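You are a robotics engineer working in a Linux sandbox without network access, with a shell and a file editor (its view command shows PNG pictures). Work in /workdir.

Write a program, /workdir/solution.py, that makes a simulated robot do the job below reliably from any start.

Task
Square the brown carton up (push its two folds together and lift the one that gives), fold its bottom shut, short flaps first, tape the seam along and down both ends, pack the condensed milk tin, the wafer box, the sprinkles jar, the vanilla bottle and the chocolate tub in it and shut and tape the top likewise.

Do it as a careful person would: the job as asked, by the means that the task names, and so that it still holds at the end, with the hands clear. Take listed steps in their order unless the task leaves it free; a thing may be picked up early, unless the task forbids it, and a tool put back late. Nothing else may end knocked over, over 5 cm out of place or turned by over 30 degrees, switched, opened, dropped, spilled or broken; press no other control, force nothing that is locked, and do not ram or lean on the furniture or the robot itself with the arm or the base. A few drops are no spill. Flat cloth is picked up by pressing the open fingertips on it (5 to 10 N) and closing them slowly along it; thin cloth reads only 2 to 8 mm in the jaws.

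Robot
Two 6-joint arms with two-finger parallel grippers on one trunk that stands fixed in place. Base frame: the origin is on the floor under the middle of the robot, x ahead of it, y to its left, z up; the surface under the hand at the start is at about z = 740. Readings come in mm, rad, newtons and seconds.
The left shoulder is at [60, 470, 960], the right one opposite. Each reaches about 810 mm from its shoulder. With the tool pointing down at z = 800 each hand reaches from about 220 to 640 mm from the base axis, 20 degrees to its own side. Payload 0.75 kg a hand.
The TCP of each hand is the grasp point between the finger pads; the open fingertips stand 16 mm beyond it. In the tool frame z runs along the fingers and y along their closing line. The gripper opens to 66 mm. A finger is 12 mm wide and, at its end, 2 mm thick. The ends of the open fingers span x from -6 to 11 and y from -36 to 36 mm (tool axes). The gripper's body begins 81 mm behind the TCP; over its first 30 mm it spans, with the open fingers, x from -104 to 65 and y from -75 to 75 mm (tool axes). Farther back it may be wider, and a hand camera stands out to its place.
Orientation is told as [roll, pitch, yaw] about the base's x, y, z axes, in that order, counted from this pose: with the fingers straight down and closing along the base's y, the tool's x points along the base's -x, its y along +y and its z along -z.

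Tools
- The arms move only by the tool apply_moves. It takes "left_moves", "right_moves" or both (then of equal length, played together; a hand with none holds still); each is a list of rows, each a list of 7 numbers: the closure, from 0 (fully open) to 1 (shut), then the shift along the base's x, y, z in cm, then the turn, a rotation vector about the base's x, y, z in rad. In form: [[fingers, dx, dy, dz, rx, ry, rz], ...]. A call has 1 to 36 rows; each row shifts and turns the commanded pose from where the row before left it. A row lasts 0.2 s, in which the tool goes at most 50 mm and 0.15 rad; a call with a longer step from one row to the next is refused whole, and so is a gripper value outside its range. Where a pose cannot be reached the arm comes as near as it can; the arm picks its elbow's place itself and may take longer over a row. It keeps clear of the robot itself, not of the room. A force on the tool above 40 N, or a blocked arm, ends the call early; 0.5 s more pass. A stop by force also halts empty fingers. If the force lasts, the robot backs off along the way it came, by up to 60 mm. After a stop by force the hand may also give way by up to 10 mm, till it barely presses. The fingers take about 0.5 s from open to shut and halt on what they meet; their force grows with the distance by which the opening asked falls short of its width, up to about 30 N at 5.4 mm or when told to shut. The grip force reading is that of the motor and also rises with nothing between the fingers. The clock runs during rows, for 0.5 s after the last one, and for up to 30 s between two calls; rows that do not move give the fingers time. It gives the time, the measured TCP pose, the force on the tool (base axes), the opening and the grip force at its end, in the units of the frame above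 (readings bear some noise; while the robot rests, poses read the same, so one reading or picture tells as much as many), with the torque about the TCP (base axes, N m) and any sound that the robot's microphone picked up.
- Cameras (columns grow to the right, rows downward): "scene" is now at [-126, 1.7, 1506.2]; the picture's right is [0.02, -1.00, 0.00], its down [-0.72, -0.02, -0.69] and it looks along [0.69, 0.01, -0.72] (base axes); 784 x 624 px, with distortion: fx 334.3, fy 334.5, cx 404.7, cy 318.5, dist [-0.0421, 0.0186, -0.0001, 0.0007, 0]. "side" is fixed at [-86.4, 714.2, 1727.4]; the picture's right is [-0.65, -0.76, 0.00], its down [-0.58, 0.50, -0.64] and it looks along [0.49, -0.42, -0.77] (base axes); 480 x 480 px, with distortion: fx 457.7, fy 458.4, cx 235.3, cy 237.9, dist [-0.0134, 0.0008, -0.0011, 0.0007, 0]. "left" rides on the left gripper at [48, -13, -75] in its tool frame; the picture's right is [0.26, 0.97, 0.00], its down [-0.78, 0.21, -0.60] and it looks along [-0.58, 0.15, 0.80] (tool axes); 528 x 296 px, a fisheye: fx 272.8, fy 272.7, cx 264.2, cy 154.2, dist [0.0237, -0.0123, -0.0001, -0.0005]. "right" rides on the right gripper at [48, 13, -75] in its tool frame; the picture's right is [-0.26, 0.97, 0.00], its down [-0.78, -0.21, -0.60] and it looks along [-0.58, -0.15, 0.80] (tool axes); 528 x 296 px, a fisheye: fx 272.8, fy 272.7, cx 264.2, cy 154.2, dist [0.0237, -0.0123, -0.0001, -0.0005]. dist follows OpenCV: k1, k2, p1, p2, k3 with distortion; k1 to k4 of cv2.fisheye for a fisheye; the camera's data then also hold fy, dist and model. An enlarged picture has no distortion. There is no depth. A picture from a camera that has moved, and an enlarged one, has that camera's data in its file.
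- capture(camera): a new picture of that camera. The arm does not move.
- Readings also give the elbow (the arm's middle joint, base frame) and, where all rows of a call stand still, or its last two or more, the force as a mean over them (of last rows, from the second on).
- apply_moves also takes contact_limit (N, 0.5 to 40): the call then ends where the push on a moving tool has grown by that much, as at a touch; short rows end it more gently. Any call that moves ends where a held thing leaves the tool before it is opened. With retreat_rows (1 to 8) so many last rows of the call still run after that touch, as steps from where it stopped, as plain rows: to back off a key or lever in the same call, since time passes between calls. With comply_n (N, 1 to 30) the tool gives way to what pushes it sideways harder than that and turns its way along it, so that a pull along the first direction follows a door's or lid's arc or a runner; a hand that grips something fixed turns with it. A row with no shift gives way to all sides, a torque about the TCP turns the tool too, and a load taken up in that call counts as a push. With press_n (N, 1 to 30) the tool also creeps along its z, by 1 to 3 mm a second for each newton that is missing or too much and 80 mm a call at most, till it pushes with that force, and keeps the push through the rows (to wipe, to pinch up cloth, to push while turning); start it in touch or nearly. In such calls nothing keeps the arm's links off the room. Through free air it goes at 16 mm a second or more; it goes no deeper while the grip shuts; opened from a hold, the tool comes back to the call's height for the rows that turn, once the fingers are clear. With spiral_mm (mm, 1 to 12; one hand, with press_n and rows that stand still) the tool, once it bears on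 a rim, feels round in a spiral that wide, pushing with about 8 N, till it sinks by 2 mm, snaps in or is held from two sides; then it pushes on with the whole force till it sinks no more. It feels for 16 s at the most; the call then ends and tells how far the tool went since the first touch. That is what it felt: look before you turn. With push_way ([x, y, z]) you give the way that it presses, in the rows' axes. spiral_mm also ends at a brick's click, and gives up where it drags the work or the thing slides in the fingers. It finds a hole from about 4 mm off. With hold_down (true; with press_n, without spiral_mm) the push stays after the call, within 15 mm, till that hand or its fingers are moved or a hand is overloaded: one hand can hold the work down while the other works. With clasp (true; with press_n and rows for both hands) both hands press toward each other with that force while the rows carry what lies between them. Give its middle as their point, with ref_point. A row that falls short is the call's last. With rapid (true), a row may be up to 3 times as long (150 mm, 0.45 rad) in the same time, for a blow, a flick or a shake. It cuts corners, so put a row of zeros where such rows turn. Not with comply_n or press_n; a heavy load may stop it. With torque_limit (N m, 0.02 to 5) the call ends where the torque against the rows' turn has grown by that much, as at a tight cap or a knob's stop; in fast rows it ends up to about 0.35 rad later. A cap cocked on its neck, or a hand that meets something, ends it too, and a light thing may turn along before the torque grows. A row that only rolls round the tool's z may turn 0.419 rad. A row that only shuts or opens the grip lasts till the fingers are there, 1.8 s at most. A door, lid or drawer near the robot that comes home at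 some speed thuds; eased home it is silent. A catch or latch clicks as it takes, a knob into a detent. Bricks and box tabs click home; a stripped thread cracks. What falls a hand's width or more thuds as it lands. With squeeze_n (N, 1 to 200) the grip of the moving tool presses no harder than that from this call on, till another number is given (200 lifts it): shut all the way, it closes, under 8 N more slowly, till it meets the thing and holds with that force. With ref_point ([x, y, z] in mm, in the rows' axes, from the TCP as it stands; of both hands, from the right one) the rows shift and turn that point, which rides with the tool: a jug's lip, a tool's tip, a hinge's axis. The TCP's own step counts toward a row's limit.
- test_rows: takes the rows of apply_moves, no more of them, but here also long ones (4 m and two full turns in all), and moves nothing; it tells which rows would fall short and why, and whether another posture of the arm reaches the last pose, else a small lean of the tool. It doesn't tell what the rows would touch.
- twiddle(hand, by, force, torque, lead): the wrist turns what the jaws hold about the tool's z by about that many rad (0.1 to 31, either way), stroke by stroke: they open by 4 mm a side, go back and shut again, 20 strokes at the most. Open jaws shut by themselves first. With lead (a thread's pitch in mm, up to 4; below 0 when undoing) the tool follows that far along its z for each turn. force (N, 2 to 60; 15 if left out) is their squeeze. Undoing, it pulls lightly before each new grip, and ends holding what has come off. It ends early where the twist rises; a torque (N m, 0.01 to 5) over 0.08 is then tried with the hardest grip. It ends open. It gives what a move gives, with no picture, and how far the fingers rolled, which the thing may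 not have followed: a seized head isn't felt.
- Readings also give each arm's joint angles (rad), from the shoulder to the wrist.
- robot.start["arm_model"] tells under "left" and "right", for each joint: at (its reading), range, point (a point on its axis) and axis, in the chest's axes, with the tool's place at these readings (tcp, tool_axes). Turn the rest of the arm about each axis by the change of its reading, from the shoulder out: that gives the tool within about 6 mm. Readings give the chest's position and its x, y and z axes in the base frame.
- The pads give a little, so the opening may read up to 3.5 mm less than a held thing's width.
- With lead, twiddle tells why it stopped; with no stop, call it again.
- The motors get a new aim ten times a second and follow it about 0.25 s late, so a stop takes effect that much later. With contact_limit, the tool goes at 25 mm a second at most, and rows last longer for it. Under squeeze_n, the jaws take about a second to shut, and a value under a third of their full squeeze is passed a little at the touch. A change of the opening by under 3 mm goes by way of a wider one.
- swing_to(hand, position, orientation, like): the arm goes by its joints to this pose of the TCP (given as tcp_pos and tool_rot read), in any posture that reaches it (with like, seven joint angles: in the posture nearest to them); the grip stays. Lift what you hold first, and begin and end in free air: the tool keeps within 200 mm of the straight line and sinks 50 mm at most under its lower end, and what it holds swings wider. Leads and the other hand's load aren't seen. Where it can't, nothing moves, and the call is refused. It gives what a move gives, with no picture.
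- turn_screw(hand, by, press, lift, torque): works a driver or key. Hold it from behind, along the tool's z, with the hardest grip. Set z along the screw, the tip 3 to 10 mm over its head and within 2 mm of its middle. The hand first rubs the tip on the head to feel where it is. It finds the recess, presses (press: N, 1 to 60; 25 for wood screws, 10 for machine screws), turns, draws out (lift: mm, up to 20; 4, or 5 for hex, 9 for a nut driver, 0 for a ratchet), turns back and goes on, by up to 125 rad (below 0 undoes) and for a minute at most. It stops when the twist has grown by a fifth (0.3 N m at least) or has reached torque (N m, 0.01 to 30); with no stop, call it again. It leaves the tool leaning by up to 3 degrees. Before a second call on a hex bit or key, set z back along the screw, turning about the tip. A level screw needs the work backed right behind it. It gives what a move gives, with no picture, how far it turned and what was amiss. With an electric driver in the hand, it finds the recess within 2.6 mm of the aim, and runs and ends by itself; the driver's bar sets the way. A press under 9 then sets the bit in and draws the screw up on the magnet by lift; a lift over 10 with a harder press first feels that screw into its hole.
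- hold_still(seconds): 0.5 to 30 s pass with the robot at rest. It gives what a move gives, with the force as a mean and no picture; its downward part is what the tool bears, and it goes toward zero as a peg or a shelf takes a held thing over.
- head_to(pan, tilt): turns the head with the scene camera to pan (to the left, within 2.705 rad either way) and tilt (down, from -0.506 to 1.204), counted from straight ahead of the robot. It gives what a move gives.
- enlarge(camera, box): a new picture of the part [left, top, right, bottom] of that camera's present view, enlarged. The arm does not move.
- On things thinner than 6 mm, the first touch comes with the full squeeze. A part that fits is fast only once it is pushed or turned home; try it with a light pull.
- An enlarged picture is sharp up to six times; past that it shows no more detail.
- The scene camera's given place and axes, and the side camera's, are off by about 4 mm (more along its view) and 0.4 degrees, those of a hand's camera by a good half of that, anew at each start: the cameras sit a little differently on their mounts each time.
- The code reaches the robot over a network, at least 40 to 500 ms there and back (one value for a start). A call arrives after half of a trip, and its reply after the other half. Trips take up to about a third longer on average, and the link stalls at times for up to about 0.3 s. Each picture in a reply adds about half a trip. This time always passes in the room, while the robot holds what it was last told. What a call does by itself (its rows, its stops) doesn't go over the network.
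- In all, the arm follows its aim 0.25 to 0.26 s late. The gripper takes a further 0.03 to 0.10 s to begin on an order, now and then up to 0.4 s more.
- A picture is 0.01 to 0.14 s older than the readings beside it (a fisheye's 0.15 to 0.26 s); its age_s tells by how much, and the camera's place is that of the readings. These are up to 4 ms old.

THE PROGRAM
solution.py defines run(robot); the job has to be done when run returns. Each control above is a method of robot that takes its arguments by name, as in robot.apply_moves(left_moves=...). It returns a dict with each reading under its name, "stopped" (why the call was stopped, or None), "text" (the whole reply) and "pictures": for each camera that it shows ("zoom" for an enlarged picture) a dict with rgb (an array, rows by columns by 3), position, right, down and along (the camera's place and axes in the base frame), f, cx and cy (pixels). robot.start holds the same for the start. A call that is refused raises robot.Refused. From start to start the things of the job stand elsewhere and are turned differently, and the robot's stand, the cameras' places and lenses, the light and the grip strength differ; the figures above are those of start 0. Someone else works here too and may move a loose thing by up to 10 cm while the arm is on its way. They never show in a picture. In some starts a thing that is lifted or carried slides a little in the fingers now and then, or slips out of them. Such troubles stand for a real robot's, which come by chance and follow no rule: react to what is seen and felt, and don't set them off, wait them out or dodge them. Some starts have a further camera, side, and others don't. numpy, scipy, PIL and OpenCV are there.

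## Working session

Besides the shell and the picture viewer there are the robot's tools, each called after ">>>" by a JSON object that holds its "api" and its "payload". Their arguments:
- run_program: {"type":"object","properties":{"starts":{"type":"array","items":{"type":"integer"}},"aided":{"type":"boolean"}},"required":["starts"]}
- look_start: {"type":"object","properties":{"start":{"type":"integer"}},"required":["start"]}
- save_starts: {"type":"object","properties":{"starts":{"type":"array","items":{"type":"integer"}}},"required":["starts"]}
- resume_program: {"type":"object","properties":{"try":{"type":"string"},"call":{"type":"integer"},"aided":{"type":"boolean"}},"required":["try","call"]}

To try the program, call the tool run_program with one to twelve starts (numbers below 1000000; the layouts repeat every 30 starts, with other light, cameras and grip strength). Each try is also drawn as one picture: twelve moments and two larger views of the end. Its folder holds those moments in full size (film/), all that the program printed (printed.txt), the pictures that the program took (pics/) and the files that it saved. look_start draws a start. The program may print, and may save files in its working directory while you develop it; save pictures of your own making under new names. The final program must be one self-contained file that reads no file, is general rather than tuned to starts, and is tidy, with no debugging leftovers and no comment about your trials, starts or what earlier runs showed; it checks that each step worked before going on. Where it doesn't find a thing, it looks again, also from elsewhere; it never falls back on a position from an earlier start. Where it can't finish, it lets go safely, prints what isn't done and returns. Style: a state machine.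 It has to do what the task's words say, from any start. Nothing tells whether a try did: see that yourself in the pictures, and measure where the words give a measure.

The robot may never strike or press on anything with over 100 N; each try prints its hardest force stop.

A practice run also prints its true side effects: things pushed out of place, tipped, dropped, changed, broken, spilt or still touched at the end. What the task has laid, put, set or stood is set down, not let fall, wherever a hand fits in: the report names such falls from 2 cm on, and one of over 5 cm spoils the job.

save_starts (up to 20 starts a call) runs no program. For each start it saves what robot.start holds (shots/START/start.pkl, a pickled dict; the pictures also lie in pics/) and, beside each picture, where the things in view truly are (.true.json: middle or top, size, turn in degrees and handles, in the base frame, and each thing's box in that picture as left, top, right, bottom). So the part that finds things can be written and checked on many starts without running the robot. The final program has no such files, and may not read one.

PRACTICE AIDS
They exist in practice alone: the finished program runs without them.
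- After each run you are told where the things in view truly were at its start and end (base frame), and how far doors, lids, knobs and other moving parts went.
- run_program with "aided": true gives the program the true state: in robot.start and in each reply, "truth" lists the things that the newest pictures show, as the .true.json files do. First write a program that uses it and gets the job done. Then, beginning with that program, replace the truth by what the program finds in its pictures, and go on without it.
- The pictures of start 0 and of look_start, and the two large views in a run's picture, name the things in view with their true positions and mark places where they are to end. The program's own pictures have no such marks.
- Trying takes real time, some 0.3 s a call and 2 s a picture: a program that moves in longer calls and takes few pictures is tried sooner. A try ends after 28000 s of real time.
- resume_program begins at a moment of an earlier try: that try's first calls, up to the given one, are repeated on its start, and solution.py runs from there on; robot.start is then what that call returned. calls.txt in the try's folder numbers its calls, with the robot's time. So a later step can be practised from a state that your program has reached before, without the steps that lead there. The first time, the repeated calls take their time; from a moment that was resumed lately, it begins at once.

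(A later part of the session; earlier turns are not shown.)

```bash
cd /workdir && dev/pr 76 'TROUBLE|FAIL|why|FALSE|anyw|finish|right_gun|Trouble|fetch|Blocked|laid' | cut -c1-220 | head -80
```

```text
== 65
45 finish t996 C[412 -165 797] y-49 th92 f[90 90 90 90] tin[6 2 0]t0 box[7 2 0]t0 jar[6 4 0]t0 bottle[4 2 0]t0 tub[4 3 0]t0
== 66
 take left sprinkles jar 0 [0. 1.3] held 0.22 [ 0.3 -1.7] TROUBLE pack laid down sprinkles jar jar@[-247 1107 213]t90
 anywhere 0.00 [ 0. 0. 777.5] 0.00 [ 0. 0. 784.5] 0.15 [ 520. -174.5 762. ] 0.19 [ 447.5 -178.5 769. ]
 anywhere 0.00 [ 0. 0. 777.5] 0.00 [ 0. 0. 784.5] 0.13 [ 519. -174.5 762. ] 0.10 [306.5 -99.5 769. ]
 TROUBLE search the sprinkles jar is not to be seen jar[385 397 -756]t90
 anywhere 0.00 [ 0. 0. 777.5] 0.00 [ 0. 0. 784.5] 0.15 [ 519. -174. 762.] 0.19 [ 447.5 -178.5 769. ]
 anywhere 0.00 [ 0. 0. 777.5] 0.00 [ 0. 0. 784.5] 0.13 [ 518. -173.5 762. ] 0.10 [ 301.5 -111. 769. ]
 TROUBLE search the sprinkles jar is not to be seen jar[385 397 -756]t90
 anywhere 0.00 [ 0. 0. 777.5] 0.00 [ 0. 0. 784.5] 0.16 [ 520. -174.5 762. ] 0.19 [ 447.5 -178.5 769. ]
 anywhere 0.00 [ 0. 0. 777.5] 0.00 [ 0. 0. 784.5] 0.13 [ 518. -173.5 762. ] 0.10 [ 303. -107.5 769. ]
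FAIL search Traceback (most recent call last):
 raise Trouble(f'the {name} is not to be seen')
<run_path>.Trouble: the sprinkles jar is not to be seen
== 70
 TROUBLE survey the vanilla bottle is not to be seen
FAIL survey truth(J.arms.last)));snap(J,'trouble');state=J.recover
 raise Trouble(f'the {name} is not to be seen')
<run_path>.Trouble: the vanilla bottle is not to be seen
 print(' TROUBLE',name,str(e)[:100],*things(J,truth(J.arms.last)));snap(J,'trouble');state=J.recover
 print('FAIL',CUR[0],traceback.format_exc()[-330:]);snap(J,'fail')
== 72
 take left vanilla bottle 60 [-1.9 1. ] held 0.22 [ 1.3 -0.3] why the commanded pose is now the measured one
 TROUBLE make_room stopped in row 5 (left hand): the held thing left the tool; the commanded pose is now the measured o box[4 -8 0]t0 bottle@[87 -14 113]t90
 anywhere 0.37 [424. 256.3 781. ] 0.34 [638. -74.5 757. ]
 why ts limit at 47 N (the readings are from after the stop); the commanded pose is now the measured one
 TROUBLE square stopped in row 9 (left hand): the force on the tool passed its limit at 47 N (the readings are from box[4 -8 0]t0 bottle[213 -331 -24]t90
 TROUBLE pack the vanilla bottle is not where it was bottle[213 -331 -24]t90
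 anywhere 0.37 [424. 256.3 781. ] 0.08 [ 295.7 -113.7 788. ] 0.24 [ 361. -367.5 757. ] 0.22 [ 451. -197. 764.]
 TROUBLE pack the vanilla bottle is not where it was bottle[213 -331 -24]t90
 anywhere 0.36 [424. 256.3 781. ] 0.09 [ 295.6 -113.7 788. ] 0.23 [ 361. -366.5 757. ] 0.22 [ 466.5 -187.5 764. ]
FAIL pack ^^^^^^^^^^^^^^^^^^^^^^^^^^^^^^^^^^^^^^^^^^^^^^^^^^^^^
 raise Trouble(f'the {good.name} is not where it was')
<run_path>.Trouble: the vanilla bottle is not where it was
== 74
 TROUBLE pack the condensed milk tin is not where it was tin[-47 -36 0]t0
 anywhere 0.52 [404.6 117.3 773. ] 0.08 [ 379.2 -200.6 780. ] 0.29 [407.5 118. 767. ] 0.18 [ 445. -229.5 774. ]
51 finish t1049 C[403 -167 797] y-49 th90 f[90 90 90 90] tin[3 3 0]t0
== 76
 why ow 4 (row 4: the arm can't take that pose from this posture; short by 36.0 mm and 0.07 rad)
 TROUBLE put_gun_back right hand out of reach, approached as far as the arm can: row 4 (row 4: the arm can't take that pos tin[-1 5 0]t0 box[0 -7 0]t0 gun@[2 -1 -2]
53 finish t1104 C[403 -171 797] y-46 th90 f[90 90 90 90] tin[6 -2 0]t0 box[6 -4 0]t0 jar[5 -4 0]t0 bottle[4 -4 0]t0 tub[4 -3 0]t0
== 80
 TROUBLE fold_long_flaps the carton is not as expected jar[2 6 0]t0
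 TROUBLE fold_long_flaps the carton is not as expected jar[2 6 0]t0
 take left condensed milk tin 0 [-0.5 0.7] held 0.22 [ 0.6 -2.3] why ts limit at 40 N (the readings are from after the stop); the commanded pose is now the measured one
 TROUBLE pack stopped in row 4 (left hand): the force on the tool passed its limit at 40 N (the readings are from tin@[2 -1 -1]t7 jar[2 6 0]t0 bottle[-16 9 0]t0
 take left condensed milk tin 0 [ 1.7 -1. ] held 0.25 [-2. -1.3] why ts limit at 40 N (the readings are from after the stop); the commanded pose is now the measured one
 TROUBLE pack stopped in row 4 (left hand): the force on the tool passed its limit at 40 N (the readings are from tin@[0 0 -3]t3 jar[2 6 0]t0
 take right condensed milk tin 15 [-3. 0.7] held 0.21 [0. 3.] why its limit at 40 N (the readings are from after the stop); the commanded pose is now the measured one
 TROUBLE pack stopped in row 3 (right hand): the force on the tool passed its limit at 40 N (the readings are from tin@[1 0 0]t7 jar[2 6 0]t0
 take right condensed milk tin 15 [-2.6 -0.3] held 0.26 [ 1. -0.3] why its limit at 40 N (the readings are from after the stop); the commanded pose is now the measured one
 TROUBLE pack stopped in row 3 (right hand): the force on the tool passed its limit at 40 N (the readings are from tin@[1 0 -1]t8 jar[2 6 0]t0
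== 88
 TROUBLE fold_long_flaps the carton is not as expected tin[-8 6 0]t0
```

```bash
cd /workdir && sed -n 1,420p src/p5.py
```

```text
# ---------------------------------------------------------------- the job

FURNITURE = [Solid([550, 0, TABLE - 40], [340, 1000, 40])]
UNSEEN = [Solid([600, 0, 800], [400, 1000, 80]), Solid([800, 0, 900], [180, 1000, 150])]
REST = {'left': np.array([280.0, 430.0, 1080.0]), 'right': np.array([280.0, -520.0, 1080.0])}
MOST_STEPS, MOST_TROUBLES, MOST_REPEATS = 130, 16, 5
WIDE = 108
# The room asked for around a hand that takes a good. The map of the room errs on the safe side, so it may be cut into at need.
LEEWAYS = 6, 1, -6, -14
PAIRS = [BACK, FRONT], [NEAR, FAR]
SQUARE = range(84, 97, 3)
SHUT = dict.fromkeys(range(4), (85, 95))
SPRUNG = {**SHUT, BACK: (25, 95), FRONT: (25, 95)}


class Job:
    """The state machine. Each state is a method that does one step, checks it and returns the next state."""

    def __init__(self, robot):
        self.arms = Arms(robot)
        self.eyes = Eyes(robot, self.arms)
        self.carton = self.gun = self.gun_place = self.flat_place = self.place = None
        self.goods, self.packed = {}, {}
        self.upright = self.shut = self.taped = False
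        self.carried = self.missing = self.hold = None
        self.fold_height, self.leeway = 9.0, LEEWAYS[0]
        self.passes = self.regrips = 0

    # ---- helpers

    def station(self, upright, corner=90.0, flaps=(0, 0, 0, 0)):
        """The carton where both hands can work on it."""
        return Carton.standing(*self.place, -48 if upright else -46, upright, corner, flaps)

    def opened(self):
        """The job as it will be when the carton stands open for packing."""
        later = copy.copy(self)
        later.carton = (self.carton if self.upright else self.station(True)).folded(dict.fromkeys(range(4), -60))
        return later

    def around(self, *but):
        """All that an arm may run into, but for some things."""
        if not self.carton:
            return UNSEEN
        things = [thing for thing in (self.carton, self.gun, self.eyes.room) if thing not in but]
        goods = [good.solid() for name, good in {**self.goods, **self.packed}.items() if name not in but]
        return FURNITURE + goods + [solid for thing in things for solid in thing.solids()]

    def begin(self, side, stroke, grip=None, but=()):
        """Take a hand to the first pose of a stroke, in the posture that suits all of it."""
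        path = ease(side, stroke)[1]
        if path is None:
            raise Trouble(f'the {side} arm cannot follow its stroke')
        self.arms.travel(side, path[0], self.around(*but), grip)

    def rest(self, *sides):
        for side in sides or SIDES:
            if norm(self.arms.pose(side)[0] - REST[side]) > 30:
                self.begin(side, [(REST[side], TOOL_DOWN)])

    def begin_both(self, strokes, grip):
        """Take both hands to their strokes; the one whose place is free goes first."""
        paths = {side: ease(side, strokes[side])[1] for side in SIDES}
        if any(path is None for path in paths.values()):
            raise Trouble('an arm cannot follow its stroke')
        room = {side: body(side, paths[side][0]).clearance([self.arms.body(OTHER[side])]) for side in SIDES}
        first = max(SIDES, key=room.get)
        if room[first] < 20:
            self.rest(OTHER[first])
        for side in (first, OTHER[first]):
            self.arms.travel(side, paths[side][0], self.around(), grip)

    def look(self, expected=None, flaps=None, corners=None, reach=12):
        """Find the carton again. Flaps gives the least and the greatest angle of those flaps that have been moved."""
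        expected, flaps = expected or self.carton, flaps or {}
        play = [np.ptp(flaps[k]) / 2 if k in flaps else 7.5 * (expected.c[2] > 0.5) for k in range(4)]
        expected = expected.folded({k: np.mean(span) for k, span in flaps.items()})
        self.carton = self.eyes.carton(expected, reach, [expected.corner] if corners is None else corners, play, [good.solid() for good in self.goods.values()])
        return self.carton

    def was_moved(self):
        """Tells whether the carton lies elsewhere than it did."""
        before = self.carton
        return norm(self.look(reach=WIDE).centre - before.centre) > 12

    # ---- finding things and making room

    def tour(self):
        """Shots of the table from all outlooks that are free."""
        shots = []
        for side in SIDES:
            for q in OUTLOOKS:
                if not self.carton or body(side, q).clearance(self.around()) > 20:
                    self.arms.travel(side, q, self.around(), 0)
                    shots.append(self.eyes.shot(side))
            for a in (-50, 50) if self.upright and side == 'right' else ():
                self.begin(side, [(self.carton.at(a, 0, 90), leaning(-np.sign(a) * self.carton.a, 12, 180))], 0)
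                shots.append(self.eyes.shot(side))
            self.rest(side)
        return shots

    def survey(self):
        """Look at the table with the head and from many sides with both hands."""
        self.arms.settle()
        self.rest()
        self.eyes.aim()
        self.carton, self.gun, self.goods = self.eyes.survey(self.tour())
        self.gun_place, roll = self.gun, self.gun.at(Gun.ROLL)[1]
        self.flat_place = Carton.lying(438, max(roll + 255, -240), -94)
        y = max(roll + 225, -170)
        self.place = 381 - y / 8, y
        return self.make_room

    def swept(self):
        """The space near the table that the carton and the left hand will pass through before the goods are packed."""
        way, sliding = sliding_strokes(self.carton, self.flat_place, self.gun.solids())
        box = self.station(True)
        solids = [Solid(flat.centre, [177, 90, 132], flat.axes) for flat in way] + [
            Solid(box.centre, [LONG / 2 + a, SHORT / 2 + b, 90], box.axes) for a, b in ((68, 0), (0, 68))]
        for strokes in (sliding, joined(squaring_strokes(self.flat_place, 10), 'down', 'push', 'lift', 'open', 'ease', 'off'),
                        joined(flipping_strokes(self.station(False), box)), *(spreading_strokes(box, flaps) for flaps in PAIRS)):
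            path = ease('left', strokes['left'])[1]
            if path is not None:
                hand = body('left', path)
                low = hand.centres[..., 2] - hand.radii < TABLE + 100
                solids += [Balls(hand.centres[low], np.broadcast_to(hand.radii, low.shape)[low])] * bool(low.any())
        return solids

    def free_places(self, good, swept=(), more=0):
        """Places on the bare table that leave room around a good, first those near the right shoulder and far from the table's edge."""
        kind, spots = good.kind, grid(range(220, 660, 8), range(-150, 340, 8), [TABLE + good.kind.height])
        things = self.carton.solids() + [other.solid() for other in self.goods.values() if other is not good] + list(swept)
        ways = unit((spots - SHOULDER['right']) * LEVEL) * (kind.half[0] - 15) * (not kind.radius)
        rooms = [[self.eyes.room.bare_around(ends) + 12] + [solid.distance(ends - z * Z) + 4 * (solid in swept) for solid in things for z in (0, 50)]
                 for ends in (spots - ways, spots + ways)]
        room = np.min(rooms, (0, 1)) - (kind.radius or kind.half[1] + 4) - more
        palm_room = np.min([solid.distance(spots + 80 * Z) for solid in self.opened().carton.solids()], 0)
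        cost = np.interp(norm((spots - SHOULDER['right']) * LEVEL), [0, 620, 680], [0, 620, 780]) + 0.1 * norm(spots - good.centre)
        cost -= 3 * np.minimum(room, 30) + 1.5 * np.minimum(palm_room, 85) + 0.6 * np.minimum(spots[:, 0], 400)
        usable = (room > 15) & (palm_room > 25) & ((norm((spots - good.centre) * LEVEL) > 20) | (not good.stands))
        return [Good.standing(good.name, *spot[:2], 0 if kind.radius else bearing(spot - SHOULDER['right']))
                for spot in peaks(spots, (2000 - cost) * usable, 30, 22)]

    def make_room(self):
        """Move one of the goods that stand in the way of the work on the carton, or where the open carton would shut them off."""
        self.rest()
        self.look(reach=WIDE)
        self.gun = self.eyes.gun(self.gun)
        self.goods, swept, self.leeway = self.eyes.goods(self.goods, []), self.swept(), LEEWAYS[-1]
        hindering = sorted((good for good in self.goods.values() if gap(good, swept) < 7), key=lambda good: gap(good, swept))
        shut_off = [] if hindering else list(itertools.filterfalse(self.opened().handy, self.goods.values()))
        for self.leeway, good in itertools.product(LEEWAYS, hindering + shut_off):
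            if self.shift_good(good, self.free_places(good, swept), self.opened().handy):
                return self.make_room
        if hindering:
            raise Trouble(f'the {hindering[0].name} cannot be moved out of the way')
        return self.slide

    def slide(self):
        """Drag the flat carton to where both folds are in reach."""
        arms, flat, target = self.arms, self.carton, self.flat_place
        if (np.abs(flat.centre - target.centre) < [12, 9, 99]).all() and abs(flat.yaw - target.yaw) < 4:
            return self.square
        beyond = target.moved(target.pose + np.clip(target.pose - flat.pose, -3, 3))
        strokes = sliding_strokes(flat, beyond, self.gun.solids())[1]
        self.begin_both(strokes, 1)
        if self.was_moved():
            return self.make_room
        arms.move(**{side: strokes[side][1] for side in SIDES})
        arms.move(**{side: strokes[side][2] for side in SIDES}, speed=40)
        for side in SIDES:
            arms[side].press(12)
        arms.move(**{side: strokes[side][2:-1] for side in SIDES}, speed=50)
        for side in SIDES:
            arms[side].press(0)
        arms.move(**{side: strokes[side][-1] for side in SIDES})
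        self.look(flat.moved((flat.pose + 3 * target.pose) / 4), reach=WIDE)
        return self.slide

    # ---- setting the carton up

    def square(self):
        """Push the two folds together and lift the one that gives."""
        arms, flat = self.arms, self.carton

        def tip(side):
            p, R = arms.pose(side)
            return p + R @ TIP_EDGE

        phases = squaring_strokes(flat, self.fold_height)
        self.begin_both(joined(phases, 'down', 'push', 'lift', 'open'), 1)
        if self.was_moved():
            return self.make_room
        arms.move(**phases['down'], speed=60)
        print('   z', tip('left')[2] - TABLE, tip('right')[2] - TABLE)  #D
        phases = squaring_strokes(flat, 2 * self.fold_height + TABLE - tip('right')[2])
        arms.move(**phases['push'], speed=20)
        print('   D', norm(tip('right') - tip('left')))  #D
        if norm(tip('right') - tip('left')) < 333:
            self.fold_height -= 1.8
            arms.shift(left=70 * Z - 20 * flat.a, right=60 * Z + 10 * flat.a)
            self.look()
            return self.slide
        arms.move(**phases['lift'], speed=60)
        print('   D', norm(tip('right') - tip('left')))  #D
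        if self.look(flat.sheared(40), corners=(2, 30, 35, 40, 45)).corner < 20:
            self.fold_height += 1.3
            arms.move(**phases['lower'], speed=80)
            self.look()
            return self.slide
        for name, speed in (('open', 70), ('ease', 100), ('off', 150)):
            arms.move(**phases[name], speed=speed)
        if self.look(Carton.lying(*(flat.centre + 8 * flat.a)[:2], flat.yaw, 38), corners=range(2, 71, 4), reach=28).corner < 25:
            raise Trouble('the carton did not open')
        return self.stand

    def stand(self):
        """Take the opened carton by its upper bottom flap and stand it bottom up."""
        arms, tube = self.arms, self.carton
        target = self.station(False)
        target = target.moved(target.pose + [-14, 3, 0])
        stroke = easiest('right', [standing_stroke(tube, target, swivel) for swivel in (12, 16, 8, 20, 4)])
        self.begin('left', [placed(target.at(-270, 60, 120), leaning(target.a, 55))], 0)
        self.begin('right', stroke, 0)
        arms.move(right=stroke[1:4], speed=80)
        arms.move(right=(stroke[3][0] + 10 * Z, None, 1), rest=2)
        if not 1 < arms.opening('right') < 7:
            raise Trouble('the hand missed the flap')
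        arms.move(right=stroke[4:7], rest=2)
        arms.move(right=stroke[7:], speed=40)
        self.look(target, corners=tube.corner + np.array([-1, 1, 3]), reach=16)
        return self.fold_first_flap

    def fold_first_flap(self):
        """While the right hand holds the carton, fold its near short flap, which squares it and keeps it so."""
        held = self.carton
        shapes = [held.sheared(corner) for corner in np.linspace(held.corner, 90, 7)]
        self.carton = box = shapes[-1]
        keys = [(shapes[0], 0, 100, 35), (shapes[0], 0, 55, 25)] + [(shape, 0, 55, 4) for shape in shapes]
        keys += [(box, angle, 56 - angle / 10, 5) for angle in (10, 20, 30, 45, 60, 75, 90, 108)]
        stroke = [finger(shape.flap(NEAR, *key, -23), leaning(box.a, 55), -box.b) for shape, *key in keys]
        self.arms.move(left=stroke[:2])
        self.arms.move(left=stroke[2:], speed=50)
        self.arms.move(left=[finger(box.flap(NEAR, *key, -33), leaning(box.a, 55), -box.b) for key in ((80, 48, 15), (30, 55, 35), (0, -14, 20), (0, -14, 3))])
        if self.look(flaps={NEAR: (20, 90)}, corners=range(60, 94, 3)).corner < 78:
            raise Trouble('the carton is not square')
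        self.arms.move(right=(None, None, 0.5), rest=2)
        self.arms.move(right=(self.arms.goal('right')[0] + 70 * Z + 10 * box.a - 10 * box.b, turn(box.a, 14) @ leaning(-box.a, 10)))
        return self.fold_second_flap

    def fold_second_flap(self):
        """Fold the far short flap while the left hand backs the carton."""
        box = self.carton
        keys = [(0, 110, 27), (0, 56, 17)] + [(angle, 56 - angle / 12, 2) for angle in range(0, 106, 15)] + [(50, 56, 20)]
        stroke = [finger(box.flap(FAR, *key, -10), leaning(box.b, 8), box.a) for key in keys]
        self.arms.move(right=stroke[:2])
        self.arms.move(right=stroke[2:], speed=60)
        self.arms.move(left=[placed(box.at(-150, 0, height), leaning(box.a, 55)) for height in (0, 100)])
        self.look(flaps={NEAR: (20, 90), FAR: (20, 90)}, corners=SQUARE)
        return self.fold_short_flaps

    def fold_short_flaps(self):
        """Push both short flaps down at once, and end with a finger of the right hand on each."""
        arms, box = self.arms, self.carton
        if box.flaps[BACK] > 35 and min(box.flaps[:2]) > 35:
            self.begin('right', spanning_stroke(box), 0)
            arms.move(right=spanning_stroke(box), speed=60)
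            return self.fold_long_flaps
        near, far = np.linspace(np.minimum(box.flaps[:2], 65) - 5, [92, 76], 7).T
        left = [(near[0], 100, 40), (near[0], 50, 25)] + [(angle, 55 - angle / 6, 5) for angle in near]
        left = [tip_on_flap(box, NEAR, leaning(box.a, 60), *key) for key in left]
        R = leaning(box.b, 8)
        right = [(far[0], 100, 32), (far[0], 58, 17)] + [(angle, np.interp(angle, [50, 76], [56, 63]), 2) for angle in far]
        right = [finger(box.flap(FAR, *key, -20), R, box.a) for key in right]
        self.begin_both({'left': left, 'right': right}, 0)
        arms.move(left=left[1], right=right[1])
        arms.move(left=left[2:], right=right[2:], speed=45)
        box = self.look(flaps={NEAR: (60, 110), FAR: (70, 85)})
        arms.move(right=spanning_stroke(box)[1:], speed=45)
        arms.move(left=[placed(box.at(-70, 0, 25), left[0][1]), placed(box.at(-135, 0, 100), left[0][1])])
        self.look(flaps={NEAR: (70, 115), FAR: (70, 115)}, corners=SQUARE)
        return self.fold_long_flaps

    def fold_long_flaps(self):
        """Fold the back flap over the short ones, hold it there and fold the front flap."""
        arms, box = self.arms, self.carton
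        z = lean(turn(Z, -25) @ box.a, 52)
        R = tool_axes(z, np.cross(box.b - 0.27 * Z, z))
        keys = [(0, 110, 45), (0, 56, 35), (0, 56, 15)] + [(angle, 56, 5) for angle in range(0, 91, 15)] + [(90, 60, 5)]
        back = [finger(box.flap(BACK, *key, -60), R, -box.b) for key in keys + [(90, 60, 20), (60, 56, 35), (30, 56, 85)]]
        self.begin('left', back, 0)
        arms.move(left=back[1:3])
        arms.move(left=back[3:-4], speed=40)
        arms['left'].press(12)
        arms.move(left=back[-4], rest=2)
        arms.move(right=placed(box.at(30, -40, 92), leaning(box.b, 8)))
        box = self.look(flaps={NEAR: (80, 95), FAR: (80, 95), BACK: (80, 95)})
        R = leaning(turn(Z, 20) @ box.b, 33)
        keys = [(0, 110, 52), (0, 55, 30)] + [(angle, 55, 5) for angle in (0, 15, 30, 45, 60, 75, 90, 98)] + [(60, 55, 32), (40, 55, 82)]
        front = [tip_on_flap(box, FRONT, R, *key, -45) for key in keys]
        arms.move(right=front[:2])
        arms.move(right=front[2:-2], speed=50)
        arms['left'].press(0)
        arms.move(left=back[-3:], right=front[-3:], speed=100)
        if min(self.look(flaps={**SHUT, BACK: (0, 80), FRONT: (0, 80)}, reach=24).flaps[2:]) < 18:
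            raise Trouble('a long flap did not fold')
        self.shut = True
        return self.check_tape

    # ---- taping

    def hold_long_flaps(self):
        """Hold both long flaps down with the left hand. Those of the top gape too wide for it, so the right hand helps."""
        arms, box = self.arms, self.carton
        left = [placed(box.at(-60, b * self.upright, c), leaning(box.a, 45)) for b, c in ((14, 90), (14, 35), (0, 5))]
        keys = [(15, 105, 50), (15, 55, 25)] + [(angle, 55, 5) for angle in (30, 45, 60, 75, 90, 98)] + [(90, 55, 30), (70, 55, 90)]
        right = [tip_on_flap(box, FRONT, leaning(turn(Z, 20) @ box.b, 33), *key, 30) for key in keys]
        if self.upright:
            self.begin_both({'left': left, 'right': right}, 0)
            arms.move(right=right[1:-2], speed=60)
        else:
            self.begin('left', left, 0)
        arms['left'].press(22)
        arms.move(left=left[1:], speed=40)
        if self.upright:
            arms.move(right=right[-2:])
        if self.look(flaps={**SHUT, BACK: (25, 95)}).flaps[BACK] < 55:
            raise Trouble('the long flaps are not held down')
        self.look(flaps=SHUT)
        return self.take_gun

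    def gun_stroke(self):
        """The way down onto the gun's handle, and the posture above it."""
        p = self.gun.at(Gun.HANDLE)
        strokes = [[(p + height * Z, self.gun.axes @ turn(X, cant) @ Gun.hold(43)) for height in (70, 6, 0)] for cant in (7, -7, 10, -10)]
        choices = [(stroke, trace('right', stroke, q)) for stroke in strokes for q in postures('right', *stroke[0]) if q[4] < 0 and q[5] < 0]
        choices = [(stroke, path) for stroke, path in choices if path is not None]
        if not choices:
            raise Trouble('the tape gun is out of reach')
        stroke, path = max(choices, key=lambda choice: min(margin(choice[1]).min(), 0.08))
        return stroke, path[0]

    def bear_gun(self, weight):
        R = Gun.hold(52)
        self.arms['right'].loads = [((Gun.WEIGHT_AT - Gun.HANDLE) @ R, -weight * Z)] if weight else []
        self.arms['right'].held = [np.column_stack([(Gun.BALLS[:, :3] - Gun.HANDLE) @ R, Gun.BALLS[:, 3]])] if weight else []

    def take_gun(self):
        arms = self.arms
        arms.travel('right', self.gun_stroke()[1], self.around(), 0.2)
        self.gun = self.eyes.gun_at_hand(self.gun)
        stroke, q = self.gun_stroke()
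        arms.travel('right', q, self.around())
        arms.move(right=stroke[-1], speed=50)
        arms.move(right=(None, None, 1), rest=3)
        if 17 < arms.opening('right') < 27:
            self.hold = -Gun.HANDLE @ Gun.hold(52), 52
            self.bear_gun(Gun.WEIGHT)
            arms.move(right=stroke[0], speed=40)
            if arms.opening('right') > 17 and self.eyes.held_gun('right'):
                return self.tape
        self.release_gun(stroke)
        raise Trouble('the tape gun does not sit well in the hand')

    def roll(self, *keys, **options):
        """Move the gun's roller through keys (a, c, slant)."""
        self.arms.heard = ''  #D
        self.arms.move(right=[taping_pose(self.carton, self.hold, *key) for key in keys], **options)
        print(' r', self.arms.heard.count('rip'), 'snap' * ('snap' in self.arms.heard), sep='', end='')  #D
        if not 17 < self.arms.opening('right') < 30:
            raise Trouble('the tape gun is not in the hand')

    def tape(self):
        """See how the gun sits in the hand, and roll the tape up the far end."""
        box = self.carton
        keys = (130, 35, -35), (135, -50, -42), (0, 3, 0), (-100, -55, 58)
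        self.begin('right', [taping_pose(box, self.hold, *key) for key in keys], but=[self.gun])
        self.hold = self.eyes.held_gun('left')
        if not self.hold:
            raise Trouble('the tape gun has shifted in the hand')
        self.bear_gun(7)
        low, wall = -48 if self.upright else -52, 95 - min(2 * self.passes, 4)
        self.roll((140, 10, -40), (135, low, -42), (122, low, -42), speed=80)
        self.roll((wall, low, -42), (wall, -4, -42), (118, 0, -40), speed=30)
        self.passes += 1
        return self.tape_seam

    def tape_seam(self):
        """Roll the tape along the seam, the left hand stepping aside on the way, then down the near end, and cut it there."""
        arms, box = self.arms, self.carton
        self.roll((116, 22, -28), (93, 22, -15), speed=50)
        self.roll((93, 3, -15), (30, 3, -6), speed=35)
        arms['left'].press(0)
        arms.shift(left=10 * Z, speed=30)
        arms.shift(left=30 * Z - 30 * box.a)
        R = leaning(turn(Z, -51) @ box.a, 63)
        arms.move(left=[(*placed(box.at(-80, 40, 50), leaning(turn(Z, -42) @ box.a, 42)), 1),
                        placed(box.at(-70, 80, 40), R), placed(box.at(-10, 55, 30), R)])
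        arms.move(left=placed(box.at(-10, 55, 5), R), speed=30)
        arms['left'].press(24)
        arms.move(left=(None, None))
        self.roll((-95, 3, 3), (-97, 22, 10), speed=40)
        self.roll((-124, 18, 45), (-123, -8, 52), speed=50, spin=25)
        low = -48 if self.upright else -56
        self.roll((-97, -8, 58), (-97, low, 58), speed=30)
        self.roll((-112, low - 2, 36), (-150, low, 32), (-150, 60, 20), speed=80, spin=25)
        arms['left'].press(0)
        arms.move(left=placed(box.at(-10, 55, 35), R))
        self.bear_gun(Gun.WEIGHT)
        self.rest('left')
        return self.put_gun_back

    def release_gun(self, stroke):
        if self.arms.opening('right') > 17:
            self.arms.move(right=stroke[1], speed=40)
            self.bear_gun(0)
            self.arms.move(right=stroke[2])
        self.bear_gun(0)
```

```bash
cd /workdir && sed -n 421,807p src/p5.py
```

```text
        self.arms.move(right=(None, None, 0.2), rest=2)
        self.arms.move(right=stroke[0])

    def lay_gun_down(self):
        self.gun = self.gun_place
        stroke, q = self.gun_stroke()
        self.arms.travel('right', q, self.around(self.gun))
        self.release_gun(stroke)

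    def put_gun_back(self):
        self.lay_gun_down()
        self.gun = self.eyes.gun_at_hand(self.gun)
        self.look(flaps=SPRUNG, reach=24)
        return self.check_tape

    def right_gun(self):
        """Take the tape gun from above and lay it in its place again."""
        arms = self.arms
        keys = [(self.gun, 70), (self.gun, 4), (self.gun, 8), (self.gun_place, 8), (self.gun_place, 4), (self.gun_place, 70)]
        stroke = easiest('right', [[(gun.at(Gun.HANDLE - 15 * X) + height * Z, gun.axes @ leaning(X, 5, roll)) for gun, height in keys]
                                   for roll in (0, 180)])
        self.begin('right', stroke, 0.2)
        arms.move(right=stroke[1], speed=50)
        arms.move(right=(None, None, 1), rest=3)
        arms.move(right=stroke[2:5], speed=40, spin=15)
        arms.move(right=(None, None, 0.2), rest=2)
        arms.move(right=stroke[5])
        self.rest('right')
        self.gun = self.eyes.gun(self.gun_place)
        return self.check_tape

    def is_taped(self):
        """Look at the seam and the near end with the head, and at the far end with the right hand."""
        box, depths = self.carton.folded(dict.fromkeys(range(4), 90)), np.linspace(12, 44 if self.passes < 2 else 32, 5)
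        if not self.eyes.tape_from_head(box, depths):
            return False
        self.begin('right', easiest('right', [[(box.at(175, 0, 25), leaning(turn(Z, swivel) @ -box.a, 10))] for swivel in (0, -20)]), 0)
        return self.eyes.tape_from_hand(box, depths)

    def check_tape(self):
        """Go on if the seam is taped, or else tape it."""
        off = self.gun.at(Gun.HANDLE) - self.gun_place.at(Gun.HANDLE)
        if norm(off) > 20 or off[0] < -7 or abs(wrap(self.gun.yaw - self.gun_place.yaw)) > 6:
            return self.right_gun
        if self.passes and self.is_taped():
            self.carton, self.taped = self.carton.folded(dict.fromkeys(range(4), 90)), True
            return self.finish if self.upright else self.flip
        self.carton = self.carton.folded({BACK: 40, FRONT: 35})
        held_down = self.carton.moved(self.carton.pose + self.upright * np.array([3, 1, 2.5]))
        return self.centre if self.astray() or taping_strain(held_down) > SHOULDER_TORQUE else self.hold_long_flaps

    # ---- packing

    def flip(self):
        """Clasp the carton between both hands and turn its open top up."""
        target = self.station(True)
        phases = flipping_strokes(self.carton, target)
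        self.begin_both(joined(phases), 0)
        for name, speed, spin in (('down', 150, 35), ('clasp', 30, 35), ('lift', 60, 23), ('roll', 60, 35), ('lower', 50, 23),
                                  ('loose', 40, 35), ('off', 150, 35)):
            self.arms.move(**phases[name], speed=speed, spin=spin)
        self.carton, self.upright, self.shut, self.taped, self.passes = target, True, False, False, 0
        self.look(target, dict.fromkeys(range(4), (-25, 25)), SQUARE, 24)
        return self.spread

    def spread(self):
        """Bend the top flaps outward, two opposite ones at a time, so that a hand fits into the carton."""
        for flaps in PAIRS:
            if max(self.carton.flaps[flaps]) > -42:
                strokes = spreading_strokes(self.carton, flaps)
                self.begin_both(strokes, 1)
                self.arms.move(**strokes, speed=70)
                self.look(flaps=dict.fromkeys(flaps, (-110, 10)), reach=24)
                return self.spread
        return self.pack

    def takings(self, side, good, manner, spare=0):
        """The grips with which a hand can see and take a good, those with the most room first."""
        solids, sure, found = self.around(good.name), self.around(good.name, self.eyes.room), []
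        top, boards = good.centre + (good.centre[2] - good.floor) * Z + 20 * heading(np.arange(0, 360, 90)), self.carton.solids()
        for grip in grips(good, *manner):
            stroke = taking_stroke(good, grip)
            in_reach = all(postures(side, p + (4 + spare) * unit(p - SHOULDER[side]), R) for p, R in stroke[:2])
            if in_reach and hand_room(side, stroke[1], sure + [good.solid()], grip.opening) > min(self.leeway / 3, 1):
                if not any(board.hides(stroke[0][0] + stroke[0][1] @ LENS[side][:3], top).any() for board in boards):
                    found.append((min(ease(side, stroke, solids, grip.opening)[0], 20), grip))
        return [grip for room, grip in sorted(found, key=lambda choice: -choice[0]) if room > self.leeway + spare]

    def handy(self, good, spare=4):
        """Tells whether a hand can take a good, and so that it can set it down standing."""
        return any(self.takings(side, good, manner, spare) for manner in manners(good, 60 if good.stands else 50) for side in SIDES)

    def into_carton(self, good, grip):
        """The room left at best, and the place, when the right hand sets a gripped good on an inner flap of the carton's bottom."""
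        box, kind, choices = self.carton, good.kind, []
        solids = box.solids()[:8] + [other.solid() for other in self.packed.values()]
        turns = range(0, 360, 15) if kind.radius else kind.slot[2] + np.array([0, 180])
        for shift in grid((0, -2, 2), (0, -3, 3)) if self.leeway > 0 else grid(range(-8, 9, 4), range(-12, 13, 4)):
            a, b = kind.slot[:2] + shift
            for angle in turns if abs(a) > LONG / 2 - FLAP + 8 else ():
                place = Good.standing(good.name, *box.at(a, b, 0)[:2], box.yaw + angle, FLOOR)
                room = min(hand_room('right', grip_pose(place, grip), solids, kind.width + 8), gap(place, solids), 10)
                choices.append((room - 0.3 * norm(shift), place))
        for room, place in sorted(choices, key=lambda choice: -choice[0]):
            if ease('right', setting_stroke(place, grip, 150))[0] > 10:
                return room, place
        return -np.inf, None

    def packing(self, good, spare=0):
        """A grip with which the right hand can both take a good and set it into the carton, and the place there."""
        best = (self.leeway + spare) / 4, None
        for manner in manners(good, (15 if self.leeway > 0 else 40) - spare) if good.stands else ():
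            for grip in {grip.axes[2, 0] > 1e-6: grip for grip in self.takings('right', good, manner, spare)[::-1]}.values():
                room, place = self.into_carton(good, grip)
                if room > 4.5:
                    return grip, place
                if room > best[0]:
                    best = room, (grip, place)
        return best[1]

    def shift_good(self, good, places, suits):
        """Move a good to one of some places on the table that suits; tells whether a hand can do so."""
        solids, suited, standing = self.around(good.name), {}, all(place.stands for place in places)
        turns = good.yaw + np.array(sorted(range(-160, 181, 20), key=abs)) if standing else [0]
        if standing and not good.kind.radius:
            places, turns = [place.turned(angle) for place in places for angle in (0, 30, -30, 60, -60)], (0, 180)
        places = [place for place in places if gap(place, solids[len(FURNITURE):]) > 6]
        for manner, side in itertools.product(manners(good, 68 if standing else 140, (0, 10, -10)), SIDES):
            reach = UPPER + FORE + HAND * sin(abs(manner[0] - 90 * (not standing))) - 8
            near = [place for place in places if norm((place.centre - SHOULDER[side]) * LEVEL) < reach]
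            for place, grip, angle in itertools.product(near, self.takings(side, good, manner)[:4] if near else [], turns):
                stroke = suited.get(place, True) and setting_stroke(place.turned(angle), grip)
                if stroke and ease(side, stroke, solids, grip.opening)[0] > max(self.leeway + 2, 2):
                    suited[place] = suits(place)
                    if suited[place]:
                        if self.take(side, good, grip):
                            self.set_down(side, place.turned(angle), grip, 20, grip.opening)
                            self.goods[good.name] = place
                        return True
        return False

    def bring_near(self, good):
        """Stand a good where the right hand can pack it, or else bring it a step nearer to that; tells whether a hand can do so."""
        later, places = self.opened(), self.free_places(good)
        if self.shift_good(good, places, lambda place: later.packing(place, 5)):
            return True
        if good.stands:
            return not later.handy(good, 0) and self.shift_good(good, places, later.handy)
        lying = [Good(good.name, place.centre * LEVEL + (good.centre[2] - good.floor + TABLE) * Z, good.axes) for place in self.free_places(good, more=18)]
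        lying = [place.turned(bearing(SHOULDER[side] - place.centre) - good.yaw) for place in lying for side in SIDES]
        return self.shift_good(good, places, later.handy) or not later.handy(good, 0) and self.shift_good(good, lying, later.handy)

    def take(self, side, good, grip):
        """Pick a good up, unless it turns out to stand elsewhere or slides in the fingers."""
        arms, width = self.arms, good.kind.width
        self.begin(side, taking_stroke(good, grip), 1 - grip.opening / 66)
        seen = self.eyes.at_hand(side, good)
        if not seen:
            self.missing = good.name
            raise Trouble(f'the {good.name} is not where it was')
        print('   take', side, good.name, grip.tilt, (seen.centre - good.centre)[:2], end='')  #D
        if norm(seen.centre - good.centre) > 8 or not (good.kind.radius and good.stands) and abs(wrap(seen.yaw - good.yaw, 180)) > 8:
            self.goods[good.name] = seen
            return False
        stroke = taking_stroke(Good(good.name, seen.centre, good.axes), grip)
        arms.move(**{side: stroke[:2]}, speed=70)
        arms.move(**{side: (None, None, 1)}, rest=2)
        if abs(arms.opening(side) - width + 1.5) > 5:
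            self.release(side, stroke[0], grip.opening)
            raise Trouble(f'the hand missed the {good.name}')
        arms[side].held, self.carried = [held_balls(good, grip)], (good, grip)
        arms.move(**{side: stroke[2]}, speed=60)
        if arms.opening(side) < 8:
            raise Trouble(f'the {good.name} has slipped from the hand')
        if good.stands and self.regrips < 2 and not self.eyes.in_hand(side, gripped(good, grip, arms.pose(side))):
            self.regrips += 1
            arms.move(**{side: blend(stroke[1], stroke[2], 0.5)}, speed=30)
            self.release(side, stroke[0], grip.opening)
            return False
        self.regrips = 0
        return True

    def release(self, side, pose, opening):
        """Let go of a good and draw the hand back to a pose."""
        self.arms[side].held, self.carried = [], None
        self.arms.move(**{side: (None, None, 1 - opening / 66)}, rest=2)
        self.arms.move(**{side: pose}, speed=100)

    def carry(self, side, name, stroke):
        """Take a held good to the start of a stroke: straight up, across as low as there is room, and down."""
        arms, start, best = self.arms, self.arms.goal(side), (-30, None)
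        solids = TRUNK + self.around(name) + [arms.body(OTHER[side])]
        for across in carrying_strokes(start, stroke[0]):
            path = trace(side, [start, *across, *stroke], arms[side].q)
            if path is not None and margin(path).min() > 0.04 and np.abs(path[:, 4]).min() > 0.22:
                path = trace(side, [start, *across, stroke[0]], arms[side].q)
                level = forward(side, path)[0][:, 2] > across[0][0][2] - 1
                room = body(side, path, arms.opening(side), arms[side].held).clearance(solids)
                room = (room - 10 * (level & np.roll(level, 1) & np.roll(level, -1)))[1:-1].min()
                if room > best[0]:
                    best = room, across
                if room > 2:
                    break
        if best[0] <= 2:
            with contextlib.suppress(Blocked if best[1] else ()):
                return self.begin(side, stroke, but=[name])
        arms.move(**{side: best[1][0]}, speed=90)
        arms.move(**{side: best[1][1:] + stroke[:1]})

    def set_down(self, side, place, grip, height, opening):
        """Lower a held good from a height onto a place and let go. One that has slid down to its lid hangs lower."""
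        arms, kind = self.arms, place.kind
        self.carry(side, place.name, setting_stroke(place, grip, height))
        if arms.opening(side) < kind.width - 8:
            grip = grip._replace(point=grip.point + kind.depth * Z)
        stroke = setting_stroke(place, grip)
        arms.move(**{side: stroke[1]}, speed=110)
        arms.move(**{side: stroke[2]}, speed=30)
        if arms.opening(side) < 8:
            raise Trouble(f'the {place.name} has slipped from the hand')
        if height > 100 and arms.pose(side)[0][2] > stroke[2][0][2] + 20:
            raise Trouble(f'the {place.name} does not go down into its place')
        self.release(side, stroke[0], opening)

    def pack(self):
        """Set the next good into the carton, or bring one into the right hand's reach."""
        self.rest()
        self.look()
        if not self.goods:
            return self.raise_flaps
        self.goods = self.eyes.goods(self.goods, self.carton.solids())
        for self.leeway in LEEWAYS:
            for good in self.goods.values():
                plan = self.packing(good)
                if plan:
                    if self.take('right', good, plan[0]):
                        self.stow(*plan)
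                    return self.pack
            if any(map(self.bring_near, list(self.goods.values()))):
                return self.pack
        for name in [name for name, good in self.goods.items() if good.floor > TABLE + BOARD]:
            self.packed[name] = self.goods.pop(name)
        return self.raise_flaps

    def fetch(self):
        """With the flaps raised, bring out a good that they kept the hands from."""
        self.rest()
        self.goods = self.eyes.goods(self.goods, self.carton.solids())
        for self.leeway, good in itertools.product(LEEWAYS, self.goods.values()):
            if self.bring_near(good):
                return self.spread if self.opened().handy(self.goods[good.name]) else self.fetch
        self.missing = next(iter(self.goods))
        raise Trouble(f'no hand can get at the {self.missing}')

    def stow(self, grip, place):
        """Set the good in the right hand into the carton, and see that it stands there."""
        self.set_down('right', place, grip, 150, place.kind.width + 8)
        seen = self.eyes.in_carton(place)
        self.packed[place.name] = seen or place
        del self.goods[place.name]
        self.arms.shift(right=60 * Z)
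        if not seen:
            self.missing = place.name
            raise Trouble(f'the {place.name} is not to be seen in the carton')

    def raise_flaps(self):
        """Bring the spread flaps upright again, two opposite ones at a time."""
        for flaps in PAIRS:
            if min(self.carton.flaps[flaps]) < -20:
                strokes = raising_strokes(self.carton, flaps)
                self.begin_both(strokes, 1)
                self.arms.move(**strokes, speed=80)
                self.look(flaps=dict.fromkeys(flaps, (-70, 50)))
                return self.raise_flaps
        return self.fetch if self.goods and self.upright else self.centre if self.astray() else self.fold_short_flaps

    def finish(self):
        self.rest()

    # ---- after a mishap

    def back_off(self, side):
        """Draw a hand back from what it may be touching."""
        p, R = self.arms.goal(side)
        for way in (50 * Z - 25 * R[:, 2], 40 * Z, -30 * R[:, 2]):
            if p[2] < TABLE + 300 and trace(side, [(p, R), (p + way, R)], self.arms[side].q) is not None:
                return self.arms.shift(**{side: way}, speed=60)

    def let_go(self):
        """Put back what the hands still hold, and take both out of the way."""
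        arms = self.arms
        for side in SIDES:
            arms[side].press(0)
        arms.settle()
        for side in SIDES:
            if arms.opening(side) < 8 and (arms[side].held or arms.opening(side) > 1):
                if arms[side].held and self.carried:
                    self.missing, self.carried = self.carried[0].name, None
                arms[side].held = []
                arms.move(**{side: (None, None, 0.6)}, rest=2)
            self.back_off(side)
            if arms[side].held and self.carried:
                self.set_down(side, *self.carried, 20, self.carried[1].opening)
            elif arms[side].held:
                self.bear_gun(Gun.WEIGHT)
                self.lay_gun_down()
        self.rest()

    def recover(self):
        """Let go, find the carton and the tape gun again, and go on with the step that the carton's shape calls for."""
        self.let_go()
        if not self.carton:
            return self.survey
        self.gun = self.eyes.gun(self.gun)
        if self.carton.c[2] < 0.5:
            box = self.look(corners=range(2, 71, 6), reach=WIDE)
            return self.search if self.missing else self.stand if box.corner > 25 else self.make_room
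        if self.shut:
            self.look(flaps=SPRUNG, reach=WIDE)
            return self.check_tape
        self.look(reach=WIDE)
        spans = {k: (40 - 15 * (k >= BACK), 100) if angle > 40 else (-90, 15) if angle < -40 else (-20 - 70 * self.upright, 100)
                 for k, angle in enumerate(self.carton.flaps)}
        box = self.look(flaps=spans, corners=SQUARE if self.upright else range(24, 97, 6), reach=32)
        if self.missing:
            return self.search
        if box.corner < 78 or not self.upright and max(box.flaps[:2]) < 25:
            return self.stand
        if self.upright and self.goods:
            return self.spread
        self.shut = min(box.flaps) > 25
        return self.check_tape if self.shut else self.raise_flaps

    def search(self):
        """Look everywhere for the good that has gone missing."""
        name = self.missing
        others = [good.solid() for good in {**self.goods, **self.packed}.values() if good.name != name] + self.gun.solids()
        rating, good = self.eyes.anywhere(name, [], self.carton, others)
        if rating < 0.3:
            rating, good = self.eyes.anywhere(name, self.tour(), self.carton, others)
        if rating < 0.15:
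            raise Trouble(f'the {name} is not to be seen')
        stays_packed = self.packed.pop(name, None) and good.floor > TABLE + BOARD
        (self.packed if stays_packed else self.goods)[name], self.missing = good, None
        return self.spread if self.upright else self.make_room

    def astray(self):
        """Tells whether the carton stands too far from its station for the hands to work on it."""
        off = self.carton.pose - self.station(self.upright).pose
        return norm(off[:2]) > 20 or abs(off[2]) > 4.5

    def centre(self):
        """Bring the carton back to its station."""
        target = self.carton.moved(self.station(self.upright).pose)
        strokes = centring_strokes(self.carton, target)
        self.begin_both(strokes, 0)
        self.arms.move(**strokes, speed=45)
        self.look(target, reach=32)
        return self.centre if self.astray() else self.hold_long_flaps if self.shut else self.fold_short_flaps

    def undone(self):
        """The parts of the job that are still to do."""
        parts = ['square the carton up', 'fold its bottom shut', 'tape its bottom', 'pack the ' + ', the '.join(self.goods or GOODS),
                 'fold its top shut', 'tape its top']
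        if self.upright:
            return parts[4 - bool(self.goods) + self.shut + self.taped:]
        return parts[bool(self.carton and self.carton.corner > 78) + self.shut + self.taped:]


def run(robot):
    job = Job(robot)
    state, troubles = job.survey, []
    for _ in range(MOST_STEPS):
        try:
            state = state()
        except (Trouble, robot.Refused) as trouble:
            print(f'{state.__name__}: {trouble}')
            troubles.append(str(trouble))
            state = job.recover if len(troubles) < MOST_TROUBLES and troubles.count(str(trouble)) < MOST_REPEATS else None
        if not state:
            break
    if job.undone():
        with contextlib.suppress(Trouble, robot.Refused):
            job.let_go()
        print('Not done: ' + '; '.join(job.undone()) + '.')
    else:
        print('The carton is packed, shut and taped.')
```

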